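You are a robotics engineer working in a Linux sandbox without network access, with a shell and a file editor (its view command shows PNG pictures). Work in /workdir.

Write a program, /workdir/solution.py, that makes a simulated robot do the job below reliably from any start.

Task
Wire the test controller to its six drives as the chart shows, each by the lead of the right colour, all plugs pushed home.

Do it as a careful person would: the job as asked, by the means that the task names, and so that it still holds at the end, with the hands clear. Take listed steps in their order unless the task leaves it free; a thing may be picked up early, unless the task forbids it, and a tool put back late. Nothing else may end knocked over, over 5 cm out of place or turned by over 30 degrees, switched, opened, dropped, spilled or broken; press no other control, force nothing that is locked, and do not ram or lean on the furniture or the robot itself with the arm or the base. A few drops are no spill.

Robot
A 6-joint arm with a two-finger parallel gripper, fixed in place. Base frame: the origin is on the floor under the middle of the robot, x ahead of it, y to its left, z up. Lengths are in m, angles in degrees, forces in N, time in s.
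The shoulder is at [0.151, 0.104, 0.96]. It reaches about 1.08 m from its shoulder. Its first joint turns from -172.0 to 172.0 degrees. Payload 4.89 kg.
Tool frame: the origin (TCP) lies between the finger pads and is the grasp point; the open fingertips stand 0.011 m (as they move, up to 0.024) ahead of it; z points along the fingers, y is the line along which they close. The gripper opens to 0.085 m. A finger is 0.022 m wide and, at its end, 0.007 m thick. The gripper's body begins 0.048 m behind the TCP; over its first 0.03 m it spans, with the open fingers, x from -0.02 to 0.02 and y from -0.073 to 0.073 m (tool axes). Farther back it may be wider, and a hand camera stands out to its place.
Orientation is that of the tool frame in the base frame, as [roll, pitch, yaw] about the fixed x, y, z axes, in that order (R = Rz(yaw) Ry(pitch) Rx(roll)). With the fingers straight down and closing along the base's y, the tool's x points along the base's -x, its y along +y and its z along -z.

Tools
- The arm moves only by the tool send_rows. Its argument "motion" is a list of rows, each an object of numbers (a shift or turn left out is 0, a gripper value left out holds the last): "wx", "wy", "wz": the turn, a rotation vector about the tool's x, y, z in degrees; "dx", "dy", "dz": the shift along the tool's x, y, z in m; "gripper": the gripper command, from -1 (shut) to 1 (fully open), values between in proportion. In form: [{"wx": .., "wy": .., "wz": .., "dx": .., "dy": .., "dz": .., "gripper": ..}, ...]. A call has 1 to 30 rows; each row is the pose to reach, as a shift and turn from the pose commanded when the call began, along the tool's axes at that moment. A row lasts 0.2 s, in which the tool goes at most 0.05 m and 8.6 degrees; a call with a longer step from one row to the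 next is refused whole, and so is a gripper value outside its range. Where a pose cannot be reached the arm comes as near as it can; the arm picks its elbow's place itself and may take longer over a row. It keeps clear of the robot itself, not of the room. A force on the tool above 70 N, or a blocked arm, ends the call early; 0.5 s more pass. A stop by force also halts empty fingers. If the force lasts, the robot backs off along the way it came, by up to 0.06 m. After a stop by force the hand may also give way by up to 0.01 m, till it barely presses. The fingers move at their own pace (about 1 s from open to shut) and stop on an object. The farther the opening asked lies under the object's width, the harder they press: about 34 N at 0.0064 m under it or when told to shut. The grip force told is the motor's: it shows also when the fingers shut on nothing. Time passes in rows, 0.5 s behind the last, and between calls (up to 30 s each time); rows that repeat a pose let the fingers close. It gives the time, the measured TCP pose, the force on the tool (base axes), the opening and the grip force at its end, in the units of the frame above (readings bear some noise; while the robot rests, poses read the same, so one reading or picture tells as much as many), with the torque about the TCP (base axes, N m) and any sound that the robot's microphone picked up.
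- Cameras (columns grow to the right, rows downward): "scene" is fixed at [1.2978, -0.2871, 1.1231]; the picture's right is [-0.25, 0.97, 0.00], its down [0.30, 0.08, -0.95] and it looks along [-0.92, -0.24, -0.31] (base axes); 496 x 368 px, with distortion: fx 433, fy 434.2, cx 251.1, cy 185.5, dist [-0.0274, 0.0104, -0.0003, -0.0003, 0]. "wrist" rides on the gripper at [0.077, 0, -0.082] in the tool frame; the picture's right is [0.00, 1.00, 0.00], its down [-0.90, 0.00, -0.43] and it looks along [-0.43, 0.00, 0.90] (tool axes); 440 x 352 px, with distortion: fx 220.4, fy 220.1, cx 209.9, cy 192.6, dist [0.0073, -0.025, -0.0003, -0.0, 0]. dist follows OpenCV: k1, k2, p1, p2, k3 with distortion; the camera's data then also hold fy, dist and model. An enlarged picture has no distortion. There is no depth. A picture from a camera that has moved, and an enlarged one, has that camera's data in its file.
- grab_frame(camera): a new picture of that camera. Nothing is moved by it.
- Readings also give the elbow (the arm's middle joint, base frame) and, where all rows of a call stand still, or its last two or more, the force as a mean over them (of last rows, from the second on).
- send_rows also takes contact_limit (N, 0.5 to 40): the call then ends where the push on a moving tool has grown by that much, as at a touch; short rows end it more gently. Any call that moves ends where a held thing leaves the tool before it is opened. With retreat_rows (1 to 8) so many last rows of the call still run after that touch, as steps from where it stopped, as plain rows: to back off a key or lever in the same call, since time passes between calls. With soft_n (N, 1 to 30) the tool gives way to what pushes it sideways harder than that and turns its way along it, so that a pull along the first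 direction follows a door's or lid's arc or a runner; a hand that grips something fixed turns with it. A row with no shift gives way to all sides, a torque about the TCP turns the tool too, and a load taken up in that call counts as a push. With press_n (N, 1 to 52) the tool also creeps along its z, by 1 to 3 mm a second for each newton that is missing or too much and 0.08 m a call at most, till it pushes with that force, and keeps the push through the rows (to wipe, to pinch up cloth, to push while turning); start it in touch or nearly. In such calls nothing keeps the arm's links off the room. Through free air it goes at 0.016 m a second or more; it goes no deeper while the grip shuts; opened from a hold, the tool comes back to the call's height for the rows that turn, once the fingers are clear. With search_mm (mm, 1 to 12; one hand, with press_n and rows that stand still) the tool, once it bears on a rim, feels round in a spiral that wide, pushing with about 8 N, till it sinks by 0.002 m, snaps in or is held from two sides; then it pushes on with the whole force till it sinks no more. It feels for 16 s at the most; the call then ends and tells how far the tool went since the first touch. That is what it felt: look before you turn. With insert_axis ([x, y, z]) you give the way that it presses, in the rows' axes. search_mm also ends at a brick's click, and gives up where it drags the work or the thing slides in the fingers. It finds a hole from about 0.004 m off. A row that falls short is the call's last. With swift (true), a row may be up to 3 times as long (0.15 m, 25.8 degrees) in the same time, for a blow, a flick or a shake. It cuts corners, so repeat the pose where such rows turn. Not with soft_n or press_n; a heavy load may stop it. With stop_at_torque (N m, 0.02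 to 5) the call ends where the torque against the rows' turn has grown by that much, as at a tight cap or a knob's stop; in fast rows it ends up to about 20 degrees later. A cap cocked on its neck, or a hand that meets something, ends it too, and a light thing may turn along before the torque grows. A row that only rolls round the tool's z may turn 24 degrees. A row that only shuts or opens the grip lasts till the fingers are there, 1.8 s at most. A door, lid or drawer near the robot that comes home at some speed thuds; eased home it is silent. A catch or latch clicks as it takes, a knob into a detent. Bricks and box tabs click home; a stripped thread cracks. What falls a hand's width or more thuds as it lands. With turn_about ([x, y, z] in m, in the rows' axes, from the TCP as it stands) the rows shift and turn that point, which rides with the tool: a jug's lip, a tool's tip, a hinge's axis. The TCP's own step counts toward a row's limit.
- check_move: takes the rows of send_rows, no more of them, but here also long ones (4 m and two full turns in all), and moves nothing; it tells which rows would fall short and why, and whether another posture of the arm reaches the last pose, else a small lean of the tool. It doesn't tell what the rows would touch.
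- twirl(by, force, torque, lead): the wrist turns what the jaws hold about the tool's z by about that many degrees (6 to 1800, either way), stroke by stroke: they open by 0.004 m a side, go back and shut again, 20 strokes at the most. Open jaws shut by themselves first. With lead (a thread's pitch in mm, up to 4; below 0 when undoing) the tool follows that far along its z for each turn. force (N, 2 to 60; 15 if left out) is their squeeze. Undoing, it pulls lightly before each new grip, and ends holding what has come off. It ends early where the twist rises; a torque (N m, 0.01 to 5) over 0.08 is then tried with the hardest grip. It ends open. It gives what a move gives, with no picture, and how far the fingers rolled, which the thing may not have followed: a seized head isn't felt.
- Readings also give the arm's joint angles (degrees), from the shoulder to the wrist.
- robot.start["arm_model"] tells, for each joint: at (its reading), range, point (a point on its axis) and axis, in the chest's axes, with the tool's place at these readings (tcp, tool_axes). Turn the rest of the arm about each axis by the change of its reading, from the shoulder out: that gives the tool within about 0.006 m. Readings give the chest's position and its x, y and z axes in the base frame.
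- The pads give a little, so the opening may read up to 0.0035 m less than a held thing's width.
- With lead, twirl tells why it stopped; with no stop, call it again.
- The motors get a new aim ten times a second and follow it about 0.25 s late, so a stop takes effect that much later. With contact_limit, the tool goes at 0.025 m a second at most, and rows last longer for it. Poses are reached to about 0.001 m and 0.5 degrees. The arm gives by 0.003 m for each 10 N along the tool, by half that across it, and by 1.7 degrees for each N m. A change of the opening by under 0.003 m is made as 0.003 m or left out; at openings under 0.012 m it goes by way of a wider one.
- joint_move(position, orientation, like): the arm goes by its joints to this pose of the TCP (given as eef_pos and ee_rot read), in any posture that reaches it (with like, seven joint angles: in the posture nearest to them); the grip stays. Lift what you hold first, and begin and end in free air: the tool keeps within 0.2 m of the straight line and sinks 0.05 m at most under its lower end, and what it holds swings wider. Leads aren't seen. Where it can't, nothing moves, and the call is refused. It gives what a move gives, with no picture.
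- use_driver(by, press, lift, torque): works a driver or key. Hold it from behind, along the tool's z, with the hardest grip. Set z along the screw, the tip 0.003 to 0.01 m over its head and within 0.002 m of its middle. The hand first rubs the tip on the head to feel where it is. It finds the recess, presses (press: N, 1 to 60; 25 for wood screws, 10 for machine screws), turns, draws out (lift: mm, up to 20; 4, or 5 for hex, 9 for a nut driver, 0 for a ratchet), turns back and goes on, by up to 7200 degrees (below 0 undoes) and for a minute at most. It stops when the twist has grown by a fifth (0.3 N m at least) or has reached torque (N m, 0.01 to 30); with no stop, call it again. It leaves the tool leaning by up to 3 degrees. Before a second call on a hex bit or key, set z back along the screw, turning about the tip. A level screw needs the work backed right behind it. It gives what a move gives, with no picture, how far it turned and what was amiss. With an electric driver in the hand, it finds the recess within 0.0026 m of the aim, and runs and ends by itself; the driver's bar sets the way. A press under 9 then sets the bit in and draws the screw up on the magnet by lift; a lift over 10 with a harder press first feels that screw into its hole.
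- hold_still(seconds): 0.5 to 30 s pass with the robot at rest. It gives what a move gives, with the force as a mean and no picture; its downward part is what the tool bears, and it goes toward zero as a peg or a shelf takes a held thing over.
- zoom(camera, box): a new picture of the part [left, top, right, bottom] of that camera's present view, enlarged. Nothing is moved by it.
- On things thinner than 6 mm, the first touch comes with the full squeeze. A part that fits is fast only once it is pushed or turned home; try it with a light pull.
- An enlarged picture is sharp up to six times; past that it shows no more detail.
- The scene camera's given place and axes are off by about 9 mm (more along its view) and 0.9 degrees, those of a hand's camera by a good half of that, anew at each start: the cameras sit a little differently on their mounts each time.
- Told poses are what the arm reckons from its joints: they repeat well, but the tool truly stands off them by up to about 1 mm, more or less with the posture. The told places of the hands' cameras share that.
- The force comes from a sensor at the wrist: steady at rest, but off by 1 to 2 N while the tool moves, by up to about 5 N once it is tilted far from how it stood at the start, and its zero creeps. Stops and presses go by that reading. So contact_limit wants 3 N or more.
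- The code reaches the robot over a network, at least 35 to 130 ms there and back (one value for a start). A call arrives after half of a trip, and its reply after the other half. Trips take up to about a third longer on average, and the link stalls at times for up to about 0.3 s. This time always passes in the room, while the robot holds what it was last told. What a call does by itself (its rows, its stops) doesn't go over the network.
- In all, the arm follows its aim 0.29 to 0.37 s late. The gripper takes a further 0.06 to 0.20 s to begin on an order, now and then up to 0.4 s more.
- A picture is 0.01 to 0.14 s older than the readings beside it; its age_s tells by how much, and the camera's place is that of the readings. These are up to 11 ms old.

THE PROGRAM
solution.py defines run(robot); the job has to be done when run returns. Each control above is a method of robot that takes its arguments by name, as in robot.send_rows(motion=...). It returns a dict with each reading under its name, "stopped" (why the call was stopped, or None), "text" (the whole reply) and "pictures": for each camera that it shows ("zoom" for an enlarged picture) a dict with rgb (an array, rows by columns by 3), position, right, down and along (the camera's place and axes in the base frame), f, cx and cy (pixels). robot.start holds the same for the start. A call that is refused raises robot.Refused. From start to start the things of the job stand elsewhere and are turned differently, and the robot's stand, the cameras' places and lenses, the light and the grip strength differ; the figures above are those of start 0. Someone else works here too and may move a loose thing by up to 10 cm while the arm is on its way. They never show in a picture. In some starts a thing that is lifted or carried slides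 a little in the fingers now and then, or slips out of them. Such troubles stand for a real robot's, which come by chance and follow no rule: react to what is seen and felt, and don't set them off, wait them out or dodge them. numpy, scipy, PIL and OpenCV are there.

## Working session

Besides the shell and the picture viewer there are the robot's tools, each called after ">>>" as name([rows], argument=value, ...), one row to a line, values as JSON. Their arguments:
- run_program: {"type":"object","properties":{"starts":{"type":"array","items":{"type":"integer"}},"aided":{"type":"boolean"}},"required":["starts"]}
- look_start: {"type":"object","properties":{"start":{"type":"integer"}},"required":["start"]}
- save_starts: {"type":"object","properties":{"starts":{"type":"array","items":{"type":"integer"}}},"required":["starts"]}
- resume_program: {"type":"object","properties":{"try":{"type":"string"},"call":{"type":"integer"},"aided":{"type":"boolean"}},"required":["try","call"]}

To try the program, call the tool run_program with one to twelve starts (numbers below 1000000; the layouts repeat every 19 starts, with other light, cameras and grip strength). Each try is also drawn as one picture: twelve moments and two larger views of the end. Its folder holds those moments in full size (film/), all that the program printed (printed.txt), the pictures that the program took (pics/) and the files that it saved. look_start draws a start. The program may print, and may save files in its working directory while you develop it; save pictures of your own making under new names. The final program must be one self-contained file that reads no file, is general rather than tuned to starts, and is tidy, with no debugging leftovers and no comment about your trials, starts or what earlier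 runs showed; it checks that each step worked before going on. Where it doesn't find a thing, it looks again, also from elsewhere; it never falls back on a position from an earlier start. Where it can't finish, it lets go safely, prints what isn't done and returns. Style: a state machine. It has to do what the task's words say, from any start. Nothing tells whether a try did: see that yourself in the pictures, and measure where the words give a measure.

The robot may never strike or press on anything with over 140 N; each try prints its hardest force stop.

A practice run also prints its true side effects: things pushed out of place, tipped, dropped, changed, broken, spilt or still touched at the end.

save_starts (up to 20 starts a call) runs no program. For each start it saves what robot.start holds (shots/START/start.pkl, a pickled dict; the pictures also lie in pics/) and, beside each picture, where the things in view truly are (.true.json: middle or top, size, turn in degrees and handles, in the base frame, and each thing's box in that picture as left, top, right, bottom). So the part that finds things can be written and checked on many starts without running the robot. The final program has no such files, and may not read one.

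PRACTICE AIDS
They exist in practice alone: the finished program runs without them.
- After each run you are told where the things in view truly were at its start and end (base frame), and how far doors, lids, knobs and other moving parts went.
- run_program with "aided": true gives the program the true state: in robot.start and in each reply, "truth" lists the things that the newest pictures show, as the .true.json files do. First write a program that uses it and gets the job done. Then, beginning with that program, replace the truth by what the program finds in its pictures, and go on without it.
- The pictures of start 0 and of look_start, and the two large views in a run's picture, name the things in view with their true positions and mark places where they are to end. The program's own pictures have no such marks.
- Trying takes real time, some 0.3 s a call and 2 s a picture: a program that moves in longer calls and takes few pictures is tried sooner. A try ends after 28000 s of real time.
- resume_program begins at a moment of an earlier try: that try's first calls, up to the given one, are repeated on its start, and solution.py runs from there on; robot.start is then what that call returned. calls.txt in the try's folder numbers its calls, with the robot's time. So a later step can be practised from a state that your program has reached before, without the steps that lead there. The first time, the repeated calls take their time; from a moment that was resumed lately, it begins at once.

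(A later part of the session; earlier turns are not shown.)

```bash
cd /workdir && ls && wc -l src/* && cat src/a_base.py
```

```text
__pycache__
build.sh
lib0.py
mm.py
mont.py
off.py
pics
runs
shots
solution.py
src
start0
t1.py
tmp
  335 src/a_base.py
  119 src/b_row.py
  186 src/c_plug.py
  179 src/d_bench.py
  327 src/f_job.py
   43 src/t_collect.py
   38 src/z_dev.py
 1227 total
"""Wire the test controller to its six drives as the chart shows.

The hand camera finds the controller, is calibrated on its ports, and reads the chart and the
drives' names. Then, plug by plug, a state machine surveys the bench, picks a free plug, measures
it in the fingers, lines it up with its socket, pushes it home and tries it with a light pull.
"""
from dataclasses import dataclass

import cv2
import numpy as np
from scipy import ndimage
from scipy.optimize import least_squares, linear_sum_assignment
from scipy.spatial.transform import Rotation

UP = np.array([0.0, 0.0, 1.0])

# The equipment, in metres.
USUAL_BENCH_HEIGHT = 0.74   # only aims the first looks; the height is then measured
BOX_HEIGHT = 0.07
PORT_HEIGHT = 0.036
PORT_PITCH = 0.045
PORT_OFFSETS = PORT_PITCH * (2.5 - np.arange(6))
HOLE_RADIUS = 0.0049
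RIM_RADIUS = 0.0058

# The hand.
FULL_OPENING = 0.085
FINGER_TIP = 0.0235         # how far the nearly shut fingertips stand ahead of the TCP
FINGER_HALF_WIDTH = 0.011
FINGER_THICKNESS = 0.007


# ---------------------------------------------------------------------------------- geometry

def unit(v):
    v = np.asarray(v, float)
    return v / np.linalg.norm(v, axis=-1, keepdims=True)


def wrap(degrees):
    return (degrees + 180.0) % 360.0 - 180.0


def turn(rotvec):
    return Rotation.from_rotvec(rotvec).as_matrix()


def level(heading):
    """The horizontal unit vector of a heading in degrees."""
    return np.array([np.cos(np.radians(heading)), np.sin(np.radians(heading)), 0.0])


def heading_of(v):
    return float(np.degrees(np.arctan2(v[1], v[0])))


def hand_axes(heading, pitch=0.0, roll=0.0):
    """Tool axes with the camera facing `heading`; pitch swings the fingers ahead, roll to the left."""
    ahead = level(heading)
    upright = np.column_stack([-ahead, np.cross(UP, ahead), -UP])
    return upright @ turn([-np.radians(roll), 0, 0]) @ turn([0, -np.radians(pitch), 0])


def split_axes(axes):
    """Tool axes as a heading and the rotation vector that leans the upright hand."""
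    hinge = np.cross(-UP, axes[:, 2])
    size = np.linalg.norm(hinge)
    lean = hinge / size * np.arctan2(size, -axes[2, 2]) if size > 1e-9 else np.zeros(3)
    return heading_of(-(turn(-lean) @ axes)[:, 0]), lean


@dataclass
class Row:
    """The plane of the sockets. Its origin is on the bench, under the middle of the ports."""
    origin: np.ndarray
    heading: float

    @property
    def inward(self):
        return level(self.heading)

    @property
    def left(self):
        return level(self.heading + 90.0)

    @property
    def axes(self):
        return np.array([self.left, -self.inward, UP])

    def point(self, left, out, up):
        return self.origin + np.array([left, out, up]) @ self.axes

    def local(self, points):
        """Points as (to the left, out from the sockets, above the bench)."""
        return (np.asarray(points) - self.origin) @ self.axes.T


class View:
    """A picture with its camera; `fix` is a shift and a turn of the camera in its own axes."""

    def __init__(self, picture, fix=np.zeros(6)):
        self.rgb = np.asarray(picture["rgb"])
        self.told_place = np.array(picture["position"], float)
        told = np.column_stack([picture["right"], picture["down"], picture["along"]])
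        self.told_axes = Rotation.from_matrix(told).as_matrix()
        self.focal = np.array([picture["f"], picture.get("fy", picture["f"])])
        self.centre = np.array([picture["cx"], picture["cy"]])
        self.dist = np.array(picture.get("dist", np.zeros(5)), float)
        self.correct(fix)

    def correct(self, fix):
        self.place = self.told_place + self.told_axes @ fix[:3]
        self.axes = self.told_axes @ turn(fix[3:])

    def project(self, points):
        local = (np.asarray(points) - self.place) @ self.axes
        depth = np.maximum(local[..., 2], 1e-3)
        x, y = local[..., 0] / depth, local[..., 1] / depth
        if self.dist.any():
            k1, k2, p1, p2, k3 = self.dist
            r2 = np.minimum(x * x + y * y, 2.0)
            gain = 1 + r2 * (k1 + r2 * (k2 + r2 * k3))
            x, y = (x * gain + 2 * p1 * x * y + p2 * (r2 + 2 * x * x),
                    y * gain + 2 * p2 * x * y + p1 * (r2 + 2 * y * y))
        return np.stack([x, y], -1) * self.focal + self.centre

    def inside(self, pixels, margin=0.0):
        height, width = self.rgb.shape[:2]
        return np.all((pixels >= margin) & (pixels <= np.array([width, height]) - 1 - margin), axis=-1)

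    def rays(self, pixels):
        pixels = np.asarray(pixels, float)
        flat = ((pixels - self.centre) / self.focal).reshape(-1, 1, 2)
        flat = cv2.undistortPoints(flat, np.eye(3), self.dist).reshape(pixels.shape)
        return unit(np.concatenate([flat, np.ones(pixels.shape[:-1] + (1,))], -1) @ self.axes.T)

    def on_plane(self, pixels, point, normal):
        rays = self.rays(pixels)
        return self.place + rays * ((point - self.place) @ normal / (rays @ normal))[..., None]

    def sample(self, points, image=None):
        """The picture (or an image of its size) at a grid of points, and where it has them in view."""
        pixels = self.project(points).astype(np.float32)
        values = cv2.remap(self.rgb if image is None else image, pixels[..., 0], pixels[..., 1],
                           cv2.INTER_LINEAR, borderMode=cv2.BORDER_REPLICATE)
        return values, self.inside(pixels)


def patch(centre, across, down, half_width, half_height, step):
    """A grid of points on a plane, with `centre` in its middle."""
    columns = np.arange(-round(half_width / step), round(half_width / step) + 1) * step
    rows = np.arange(-round(half_height / step), round(half_height / step) + 1) * step
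    return centre + columns[None, :, None] * across + rows[:, None, None] * down


def grey(rgb):
    return cv2.cvtColor(rgb, cv2.COLOR_RGB2GRAY).astype(np.float32)


def disc(radius):
    return cv2.getStructuringElement(cv2.MORPH_ELLIPSE, (2 * radius + 1, 2 * radius + 1))


# --------------------------------------------------------------------------------------- arm

class Trouble(Exception):
    """A step didn't work as it should."""


class Arm:
    """Motion in the base frame, reach, and the hand camera."""

    JOINTS = [0, 1, 3, 4, 5, 6]

    def __init__(self, robot):
        self.robot = robot
        self.sounds = []
        self.fix = np.zeros(6)
        self.note(robot.start)
        model = robot.start["arm_model"]
        chest, chest_axes = np.array(robot.start["chest position"]), np.array(robot.start["chest axes"])
        self.home = np.radians(model["at"])[self.JOINTS]
        self.limits = np.radians(model["range"])[self.JOINTS]
        self.pivots = chest + np.array(model["point"])[self.JOINTS] @ chest_axes
        self.hinges = unit(np.array(model["axis"])[self.JOINTS] @ chest_axes)
        self.home_place, self.home_axes = self.place, self.axes
        self.wrist = robot.start["pictures"]["wrist"]
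        first = View(self.wrist)
        self.mount_place = (first.told_place - self.place) @ self.axes
        self.mount_axes = self.axes.T @ first.told_axes

    def note(self, reply):
        self.reply = reply
        self.place = np.array(reply["eef_pos"], float)
        self.axes = Rotation.from_euler("xyz", reply["ee_rot"], degrees=True).as_matrix()
        self.joints = np.radians(reply["joint angles"])[self.JOINTS]
        self.force = np.array(reply.get("mean force", reply["ft_force"]), float)
        self.gap = float(reply["finger_gap"])
        self.sounds += [line for line in reply["text"].splitlines() if line.startswith("heard")]

    def heard(self, word):
        return any(word in line for line in self.sounds)

    def solve(self, place, axes):
        """Joint angles for a pose in the arm's present posture, or None if it has none."""
        joints = self.joints.copy()
        swing = np.radians(wrap(self.azimuth(place) - self.azimuth(self.place)))
        joints[0] += swing
        joints[2] = np.clip(joints[2], 0.9, 2.0)
        joints[5] += swing - np.radians(wrap(split_axes(axes)[0] - split_axes(self.axes)[0]))
        for _ in range(30):
            rotation, shift, pivots, hinges = np.eye(3), np.zeros(3), [], []
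            steps = turn(self.hinges * (joints - self.home)[:, None])
            for pivot, hinge, step in zip(self.pivots, self.hinges, steps):
                pivots.append(rotation @ pivot + shift)
                hinges.append(rotation @ hinge)
                rotation = rotation @ step
                shift = pivots[-1] - rotation @ pivot
            tcp = rotation @ self.home_place + shift
            twist = Rotation.from_matrix(axes @ (rotation @ self.home_axes).T).as_rotvec()
            error = np.r_[place - tcp, 0.3 * twist]
            if np.linalg.norm(error) < 5e-4:
                joints[5] = np.radians(wrap(np.degrees(joints[5])))
                return joints
            jacobian = np.vstack([np.cross(hinges, tcp - np.array(pivots)).T, 0.3 * np.array(hinges).T])
            change = np.linalg.solve(jacobian.T @ jacobian + 1e-4 * np.eye(6), jacobian.T @ error)
            joints += change * min(1.0, 0.5 / np.abs(change).max())
            joints[2] = max(joints[2], 0.1)
        return None

    def reaches(self, place, axes):
        joints = self.solve(place, axes)
        if joints is None:
            return False
        spare = np.radians([2, 2, 14, 2, 2, 1.5])
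        return bool(np.all((joints > self.limits[:, 0] + spare) & (joints < self.limits[:, 1] - 0.03)))

    def azimuth(self, place):
        return heading_of(place - self.pivots[0])

    def lean_to_reach(self, place, axes):
        """`axes`, leaned outward no more than it takes to reach `place`."""
        hinge = level(self.azimuth(place) - 97.0)
        for angle in range(0, 50, 4):
            leaned = turn(np.radians(angle) * hinge) @ axes
            if self.reaches(place, leaned):
                return leaned
        return axes

    def rows(self, motion, **options):
        self.note(self.robot.send_rows(motion=motion, **options))
        return self.reply["stopped"]

    def follow(self, poses, opening=None, **options):
        """Go through poses that are one row apart; tells why it stopped early, or None."""
        poses = list(poses)
        while poses:
            motion = []
            while poses and len(motion) < 30:
                twist = Rotation.from_matrix(self.axes.T @ poses[0][1]).as_rotvec(degrees=True)
                if motion and np.linalg.norm(twist) > 150:
                    break
                shift = (poses.pop(0)[0] - self.place) @ self.axes
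                row = dict(zip(("dx", "dy", "dz", "wx", "wy", "wz"), map(float, np.r_[shift, twist])))
                if opening is not None:
                    row["gripper"] = grip_command(opening)
                motion.append(row)
            stopped = self.rows(motion, **options)
            if stopped:
                return stopped
        return None

    def path(self, goals, step):
        """Rows through the goals, turning the hand the way that its last joint allows."""
        place, (heading, lean) = self.place, split_axes(self.axes)
        roll = np.degrees(self.joints[5])
        poses = []
        for goal, axes in goals:
            goal_heading, goal_lean = split_axes(axes)
            joints = self.solve(goal, axes)
            swing = wrap(self.azimuth(goal) - self.azimuth(place))
            spin = wrap(goal_heading - heading)
            goal_roll = wrap(roll + swing - spin) if joints is None else np.degrees(joints[5])
            spin -= 360.0 * round((goal_roll - (roll + swing - spin)) / 360.0)
            angle = np.hypot(spin, np.degrees(np.linalg.norm(goal_lean - lean)))
            count = int(np.ceil(max(np.linalg.norm(goal - place) / step, angle / 7.0, 1.0)))
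            for share in np.arange(1, count + 1) / count:
                poses.append((place + share * (goal - place),
                              turn(lean + share * (goal_lean - lean)) @ hand_axes(heading + share * spin)))
            place, heading, lean, roll = goal, goal_heading, goal_lean, goal_roll
        return poses

    def move(self, *goals, step=0.04, opening=None):
        """Move through (place, axes) goals in free air and check the arrival."""
        poses = self.path(goals, step)
        stopped = self.follow(poses + poses[-1:], opening)
        if stopped or np.linalg.norm(self.place - goals[-1][0]) > 0.006:
            raise Trouble(f"a move fell short ({stopped})")

    def feel(self, goal, limit, step=0.004, axes=None):
        """Move slowly toward `goal`; tells whether something pushed back by `limit` newtons."""
        poses = self.path([(goal, self.axes if axes is None else axes)], step)
        return self.follow(poses, contact_limit=limit) is not None

    def grip(self, opening):
        self.rows([{"gripper": grip_command(opening)}])

    def rest(self, seconds=0.5):
        self.note(self.robot.hold_still(seconds=seconds))

    def camera_pose(self, camera_place, axes):
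        """The hand's pose that puts its camera at a place."""
        return camera_place - axes @ self.mount_place, axes

    def look(self, at=None, zoom=1.0):
        """A picture of the hand camera, enlarged round the point `at` if one is given."""
        if at is None:
            return self.take(self.robot.grab_frame(camera="wrist")["pictures"]["wrist"])
        axes = self.axes @ self.mount_axes
        now = dict(self.wrist, position=self.place + self.axes @ self.mount_place,
                   right=axes[:, 0], down=axes[:, 1], along=axes[:, 2])
        full = np.array(self.wrist["rgb"].shape[1::-1], float)
        corner = np.clip(View(now, self.fix).project(at) - full / zoom / 2, 0, full - full / zoom)
        box = [int(v) for v in np.r_[corner, corner + full / zoom]]
        return self.take(self.robot.zoom(camera="wrist", box=box)["pictures"]["zoom"])

    def take(self, picture):
        view = View(picture, self.fix)
        self.axes = view.told_axes @ self.mount_axes.T
        self.place = view.told_place - self.axes @ self.mount_place
        return view


def grip_command(opening):
    return float(np.clip(2 * opening / FULL_OPENING - 1, -1, 1))
```

```bash
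cd /workdir && cat src/b_row.py src/c_plug.py
```

```text
# ------------------------------------------------------------------- controller and sockets

def busy_point(scene):
    """Roughly where the scene camera sees the reds and purples of the leads and the chart."""
    hsv = cv2.cvtColor(cv2.GaussianBlur(scene.rgb, (0, 0), 0.8), cv2.COLOR_RGB2HSV)
    vivid = (hsv[..., 1] > 110) & (hsv[..., 2] > 90) & ((hsv[..., 0] < 7) | (hsv[..., 0] > 125))
    pixels = np.argwhere(vivid)[:, ::-1]
    pixels = np.vstack([pixels, scene.centre])
    pixels = pixels[scene.rays(pixels)[:, 2] < -0.05]
    if not len(pixels):
        return None
    points = scene.on_plane(pixels, UP * (USUAL_BENCH_HEIGHT + 0.02), UP)
    points = points[np.linalg.norm(points[:, :2], axis=1) < 1.15]
    return np.median(points, axis=0) if len(points) else None


def controller_guesses(view, robot_place):
    """Rows that the blue stripes in a look from above suggest, the likeliest first."""
    step, top = 0.003, USUAL_BENCH_HEIGHT + BOX_HEIGHT
    middle = view.on_plane(view.centre, UP * top, UP)
    grid = patch(middle, level(0), level(90), 0.6, 0.6, step)
    rgb, seen = view.sample(grid)
    rgb = rgb.astype(np.float32) + 10
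    blueness = np.log(rgb[..., 2] / rgb[..., 0]) * (rgb[..., 2] > 90) * seen
    ridge = cv2.morphologyEx(cv2.morphologyEx(blueness, cv2.MORPH_CLOSE, disc(2)), cv2.MORPH_TOPHAT, disc(12))
    light = grey(rgb)
    guesses = []
    for threshold in (0.15, 0.25, 0.4, 0.55):
        labels, count = ndimage.label(cv2.morphologyEx(np.uint8(ridge > threshold), cv2.MORPH_OPEN, disc(2)))
        for index in range(1, count + 1):
            cells = np.argwhere(labels == index)
            if len(cells) < 200:
                continue
            centre = cells.mean(axis=0)
            spread, directions = np.linalg.eigh(np.cov(cells.T))
            width, length = np.sqrt(12 * spread) * step
            if not (0.18 < length < 0.38 and 0.015 < width < 0.06):
                continue
            stripe = grid[tuple(cells.T)].mean(axis=0)
            inward = directions[:, 0] * np.sign(directions[::-1, 0] @ (stripe - robot_place)[:2])
            lettering = np.clip(np.round(cells - inward * 0.04 / step).astype(int), 0, len(light) - 1)
            if np.median(light[tuple(lettering.T)]) < np.median(light[tuple(cells.T)]):
                continue
            heading = heading_of(inward[::-1])
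            origin = stripe - 0.07 * level(heading) - BOX_HEIGHT * UP
            guesses.append((abs(length - 0.275) + abs(width - 0.035), Row(origin, heading)))
    return [row for _, row in sorted(guesses, key=lambda guess: guess[0])]


def socket_scores(view, centre, row, half_width, half_height, step):
    """How well a dark hole in a light rim fits at each point of a piece of the sockets' plane."""
    reach = round(RIM_RADIUS / step) + 1
    radius = np.hypot(*np.mgrid[-reach:reach + 1, -reach:reach + 1]) * step
    rim = np.clip((radius - HOLE_RADIUS) / step + 0.5, 0, 1).astype(np.float32)
    used = np.float32(radius <= RIM_RADIUS)
    grid = patch(centre, row.left, -UP, half_width + reach * step, half_height + reach * step, step)
    rgb, seen = view.sample(grid)
    light = np.sqrt(grey(rgb) + 4)
    template = (rim - np.average(rim, weights=used)) * used
    mean = cv2.filter2D(light, -1, used / used.sum())
    variance = np.maximum(cv2.filter2D(light * light, -1, used / used.sum()) - mean * mean, 0.02)
    scores = cv2.filter2D(light, -1, template) / np.sqrt(variance * used.sum() * (template ** 2).sum())
    scores *= cv2.erode(np.uint8(seen), disc(reach))
    return scores[reach:-reach, reach:-reach], grid[reach:-reach, reach:-reach]


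def find_socket(view, guess, row, window=0.007):
    """The socket near `guess`, on the plane through it that is parallel to the row, or None."""
    step = 0.0002
    scores, grid = socket_scores(view, guess, row, window, window, step)
    i, j = np.unravel_index(scores.argmax(), scores.shape)
    if scores[i, j] < 0.55 or min(i, j) == 0 or max(i, j) == len(scores) - 1:
        return None

    def vertex(before, peak, after):
        return 0.5 * (before - after) / min(before - 2 * peak + after, -1e-9)

    return grid[i, j] + step * (vertex(*scores[i, j - 1:j + 2]) * row.left - vertex(*scores[i - 1:i + 2, j]) * UP)


def socket_peaks(view, centre, row, half_width, half_height):
    scores, grid = socket_scores(view, centre, row, half_width, half_height, 0.0005)
    peaks = (scores == ndimage.maximum_filter(scores, 31)) & (scores > 0.6)
    return grid[peaks], scores[peaks]


def find_ports(view, row):
    """Pixels of the six evenly spaced ports, from left to right, or None."""
    points, scores = socket_peaks(view, row.point(0, 0, PORT_HEIGHT), row, 0.3, 0.04)
    best, best_score = None, 0.0
    for first in points:
        for last in points:
            if 4 * PORT_PITCH < (first - last) @ row.left < 6 * PORT_PITCH:
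                misses = np.linalg.norm(np.linspace(first, last, 6)[:, None] - points, axis=2)
                nearest = misses.argmin(axis=1)
                if misses.min(axis=1).max() < 0.006 and scores[nearest].sum() > best_score:
                    best, best_score = points[nearest], scores[nearest].sum()
    return None if best is None else view.project(best)


def fit_row(sightings, row):
    """The row and the camera's correction that best explain (view, port, pixel) sightings."""
    def unpack(values):
        return Row(row.origin + values[:3], row.heading + np.degrees(values[3])), values[4:]

    def misses(values):
        trial, fix = unpack(values)
        errors = [fix[:3] / 0.005 * 0.25, fix[3:] / 0.009 * 0.25]
        for view, ports, pixels in sightings:
            view.correct(fix)
            points = trial.point(0, 0, PORT_HEIGHT) + PORT_OFFSETS[ports, None] * trial.left
            errors.append(((view.project(points) - pixels) * 220.0 / view.focal).ravel())
        return np.concatenate(errors)

    result = least_squares(misses, np.zeros(10), loss="soft_l1", f_scale=0.5, x_scale=0.01)
    error = float(np.sqrt(np.mean(misses(result.x)[6:] ** 2)))
    return (*unpack(result.x), error)


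# ----------------------------------------------------------------------------------- colours

# Hue range and least saturation of each lead, once the bench's own colour is divided out.
HUES = {"red": (-14, 10.5, 0.46), "orange": (10.5, 29, 0.48), "yellow": (29, 62, 0.46),
        "green": (95, 175, 0.38), "purple": (255, 330, 0.3)}
COLOURS = (*HUES, "white")


def ramp(values, middle, width):
    return np.clip((values - middle) / width + 0.5, 0, 1).astype(np.float32)


def bench_colour(rgb):
    pixels = rgb[::3, ::3].reshape(-1, 3).astype(np.float32)
    red, green, blue = pixels.T
    bluish = (blue > 1.08 * red) & (blue > 0.97 * green) & (green > 1.03 * red) & (blue > 70) & (blue < 1.6 * red)
    return np.median(pixels[bluish], axis=0) if bluish.mean() > 0.02 else None


def colour_maps(rgb, bench):
    """For each lead's colour, how much each pixel looks like it (0 to 1)."""
    relative = cv2.GaussianBlur(rgb.astype(np.float32), (0, 0), 0.5) / bench.astype(np.float32)
    hue, saturation, value = cv2.split(cv2.cvtColor(relative, cv2.COLOR_RGB2HSV))
    hue = (hue + 25) % 360 - 25
    maps = {name: ramp(saturation, least, 0.18) * ramp(value, 0.3, 0.2) * ((hue > low) & (hue <= high))
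            for name, (low, high, least) in HUES.items()}
    neutral = ramp(relative[..., 0] / np.maximum(relative[..., 2], 0.01), 1.1, 0.08) * ramp(-saturation, -0.4, 0.08)
    maps["white"] = neutral * ramp(relative[..., 1], 1.05, 0.35) * (hue < 70)
    return maps


# ------------------------------------------------------------------------------------- plugs

# A plug's corners from the cord to the tip: distance along its axis from the barrel's middle, radius.
PLUG_PROFILE = 0.001 * np.array([(-22, 2), (-22, 3.4), (-12, 5.1), (-12, 6.6), (-9.8, 8), (10.6, 8), (12, 7),
                                 (12.6, 8), (19.2, 8), (20, 7.2), (20, 4.5), (31, 4.5), (32, 3.5), (32, 0)])
PLUG_REAR, BARREL_REAR, BARREL_FRONT, PLUG_SHOULDER, PLUG_TIP = -0.022, -0.012, 0.012, 0.020, 0.032
PLUG_RADIUS = 0.008
CORD_RADIUS = 0.002
CORD_LENGTH = 0.35


@dataclass
class Plug:
    colour: str
    centre: np.ndarray      # the middle of the barrel
    axis: np.ndarray        # toward the tip
    score: float = 0.0

    def along(self, distance):
        return self.centre + distance * self.axis


def plug_radius(along):
    return np.interp(along, PLUG_PROFILE[:, 0] + 1e-7 * np.arange(len(PLUG_PROFILE)), PLUG_PROFILE[:, 1],
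                     left=CORD_RADIUS, right=0.0)


def plug_outline(centre, axis, eye):
    """Points of a plug's outline as seen from `eye`, and their outward normals."""
    eye_along = (eye - centre) @ axis
    toward = eye - centre - eye_along * axis
    distance = np.linalg.norm(toward)
    toward = toward / distance
    side = np.cross(axis, toward)
    edges = np.diff(PLUG_PROFILE, axis=0)
    tilts = np.arctan2(-edges[:, 1], edges[:, 0])
    samples = []
    for (start, radius), (length, growth), tilt in zip(PLUG_PROFILE, edges, tilts):
        if length > 0.004:
            share = np.linspace(0.08, 0.92, round(length / 0.0015))
            along, radii = start + share * length, radius + share * growth
            cosine = np.clip((radii - np.tan(tilt) * (eye_along - along)) / distance, -1, 1)
            samples.append(np.column_stack([along, radii, np.arccos(cosine), np.full(len(share), tilt)]))
    for (along, radius), before, after in zip(PLUG_PROFILE[1:], tilts, tilts[1:]):
        count = round(np.pi * radius / 0.001)
        angles = (np.arange(count) + 0.5) * np.pi / count
        tilt = np.arctan((radius - distance * np.cos(angles)) / (eye_along - along + 1e-9))
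        corner = np.column_stack([np.full(count, along), np.full(count, radius), angles, tilt])
        samples.append(corner[(tilt >= before) & (tilt <= after)])
    samples = np.vstack(samples)
    along, radius, angle, tilt = np.vstack([samples, samples * [1, 1, -1, 1]]).T[..., None]
    outward = np.cos(angle) * toward + np.sin(angle) * side
    points = centre + along * axis + radius * outward
    normals = np.cos(tilt) * outward + np.sin(tilt) * axis
    sight = points[:, None] - centre + unit(eye - points)[:, None] * np.arange(0.001, 0.02, 0.001)[:, None]
    depth = sight @ axis
    hidden = np.linalg.norm(sight - depth[..., None] * axis, axis=-1) < plug_radius(depth) - 0.00015
    visible = ~hidden.any(axis=1)
    return points[visible], normals[visible]


def find_edges(view, points, normals, reach):
    """How far along its normal each outline point finds an edge in the picture, and how clear it is."""
    pixel = np.linalg.norm(points.mean(axis=0) - view.place) / view.focal[0]
    step = pixel / 2
    offsets = np.arange(-round(reach / step) - 3, round(reach / step) + 4) * step
    tangents = np.cross(normals, unit(points - view.place))
    lines = points[:, None] + offsets[:, None] * normals[:, None]
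    image = np.sqrt(view.rgb.astype(np.float32) + 20)
    colours = np.mean([view.sample(lines + shift * pixel * tangents[:, None], image)[0] for shift in (-1, 0, 1)], 0)
    slope = np.linalg.norm(ndimage.gaussian_filter1d(colours, 1.6, axis=1, order=1), axis=-1)
    weighted = slope * np.exp(-0.5 * (offsets / (0.8 * reach)) ** 2)
    weighted[:, 1:-1] *= (slope[:, 1:-1] >= slope[:, :-2]) & (slope[:, 1:-1] >= slope[:, 2:])
    best = weighted[:, 2:-2].argmax(axis=1) + 2
    before, peak, after = (slope[np.arange(len(points)), best + k] for k in (-1, 0, 1))
    found = offsets[best] + step * np.clip(0.5 * (before - after) / np.minimum(before - 2 * peak + after, -1e-9), -1, 1)
    clear = np.clip(weighted[np.arange(len(points)), best] / 0.3, 0, 1)
    return found, clear * view.inside(view.project(points), 3)


def fit_plug(views, plug, frame, spread, reaches=(0.003, 0.002, 0.0012, 0.0008, 0.0006)):
    """Refine a plug on the edges in `views`; its score becomes the share of its outline that fits.

    `spread` tells how far the pose may be off: three shifts and three turns along the columns of `frame`.
    """
    change = np.zeros(6)
    centre, axis = plug.centre, plug.axis
    for reach in reaches:
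        slopes, misses, clears = [], [], []
        for view in views:
            points, normals = plug_outline(centre, axis, view.place)
            found, clear = find_edges(view, points, normals, reach)
            slopes.append(np.hstack([normals @ frame, np.cross(points - centre, normals) @ frame]))
            misses.append(found)
            clears.append(clear)
        slopes, misses, clears = np.vstack(slopes), np.concatenate(misses), np.concatenate(clears)
        step, left, tolerance = np.zeros(6), misses, max(0.4 * reach, 0.0002)
        for _ in range(6):
            weights = clears / (1 + (left / tolerance) ** 2) ** 2 / (3 * tolerance) ** 2
            normal = slopes.T @ (slopes * weights[:, None]) + np.diag(1 / spread ** 2)
            step = np.linalg.solve(normal, slopes.T @ (weights * misses) - change / spread ** 2)
            left = misses - slopes @ step
        change += step
        centre, axis = centre + frame @ step[:3], turn(frame @ step[3:]) @ axis
    return Plug(plug.colour, centre, axis, float(np.mean((np.abs(left) < 0.0004) * (clears > 0.3))))


def plug_pattern(colour, heading, step):
    """Weights that sum a colour map to about 1 over a plug that lies along `heading`, and less elsewhere."""
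    reach = round(0.04 / step)
    rows, columns = np.mgrid[-reach:reach + 1, -reach:reach + 1] * step
    along = columns * np.cos(heading) + rows * np.sin(heading)
    aside = np.abs(rows * np.cos(heading) - columns * np.sin(heading))

    def part(rear, front, inner, outer):
        mask = ramp(along, rear, step) * ramp(-along, -front, step) * ramp(-aside, -outer, step)
        mask = mask * ramp(aside, inner, step) if inner else mask
        return mask / mask.sum()

    pattern = (0.7 * part(-0.011, 0.011, 0, 0.007) + 0.2 * part(-0.021, -0.013, 0, 0.0035)
               + 0.1 * part(-0.028, -0.023, 0, 0.0018)
               - 0.5 * part(-0.012, 0.016, 0.0105, 0.0135) - 0.25 * part(-0.026, -0.016, 0.0065, 0.0105))
    if colour == "white":
        return pattern - 0.15 * part(0.034, 0.039, 0, 0.004)
    return pattern - 0.4 * part(0.015, 0.03, 0, 0.005)


def spot_plugs(colour, image, grid, step, least=0.45):
    """Plugs lying flat in a colour map that is laid out on the level `grid`, the clearest first."""
    thick = cv2.blur(image, (round(0.011 / step) | 1,) * 2)
    seeds = np.argwhere((thick > 0.55) & (thick == ndimage.maximum_filter(thick, round(0.012 / step) | 1)))
    across, down = unit(grid[0, 1] - grid[0, 0]), unit(grid[1, 0] - grid[0, 0])
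    headings = np.radians(np.arange(0, 360, 10))
    patterns = [plug_pattern(colour, heading, step) for heading in headings]
    slack = round(0.012 / step)
    pad = len(patterns[0]) // 2 + slack
    padded = np.pad(image, pad)
    plugs, tried = [], []
    for seed in seeds:
        if any(np.linalg.norm(seed - other) * step < 0.008 for other in tried) or len(tried) > 40:
            continue
        tried.append(seed)
        window = padded[seed[0]:seed[0] + 2 * pad + 1, seed[1]:seed[1] + 2 * pad + 1]
        scores = np.array([cv2.matchTemplate(window, pattern, cv2.TM_CCORR) for pattern in patterns])
        k, i, j = np.unravel_index(scores.argmax(), scores.shape)
        centre = grid[tuple(seed)] + step * ((j - slack) * across + (i - slack) * down)
        axis = np.cos(headings[k]) * across + np.sin(headings[k]) * down
        plugs.append(Plug(colour, centre, axis, float(scores.max())))
    kept = []
    for plug in sorted(plugs, key=lambda plug: -plug.score):
        if plug.score > least and all(np.linalg.norm(plug.centre - other.centre) > 0.0145 for other in kept):
            kept.append(plug)
    return kept
```

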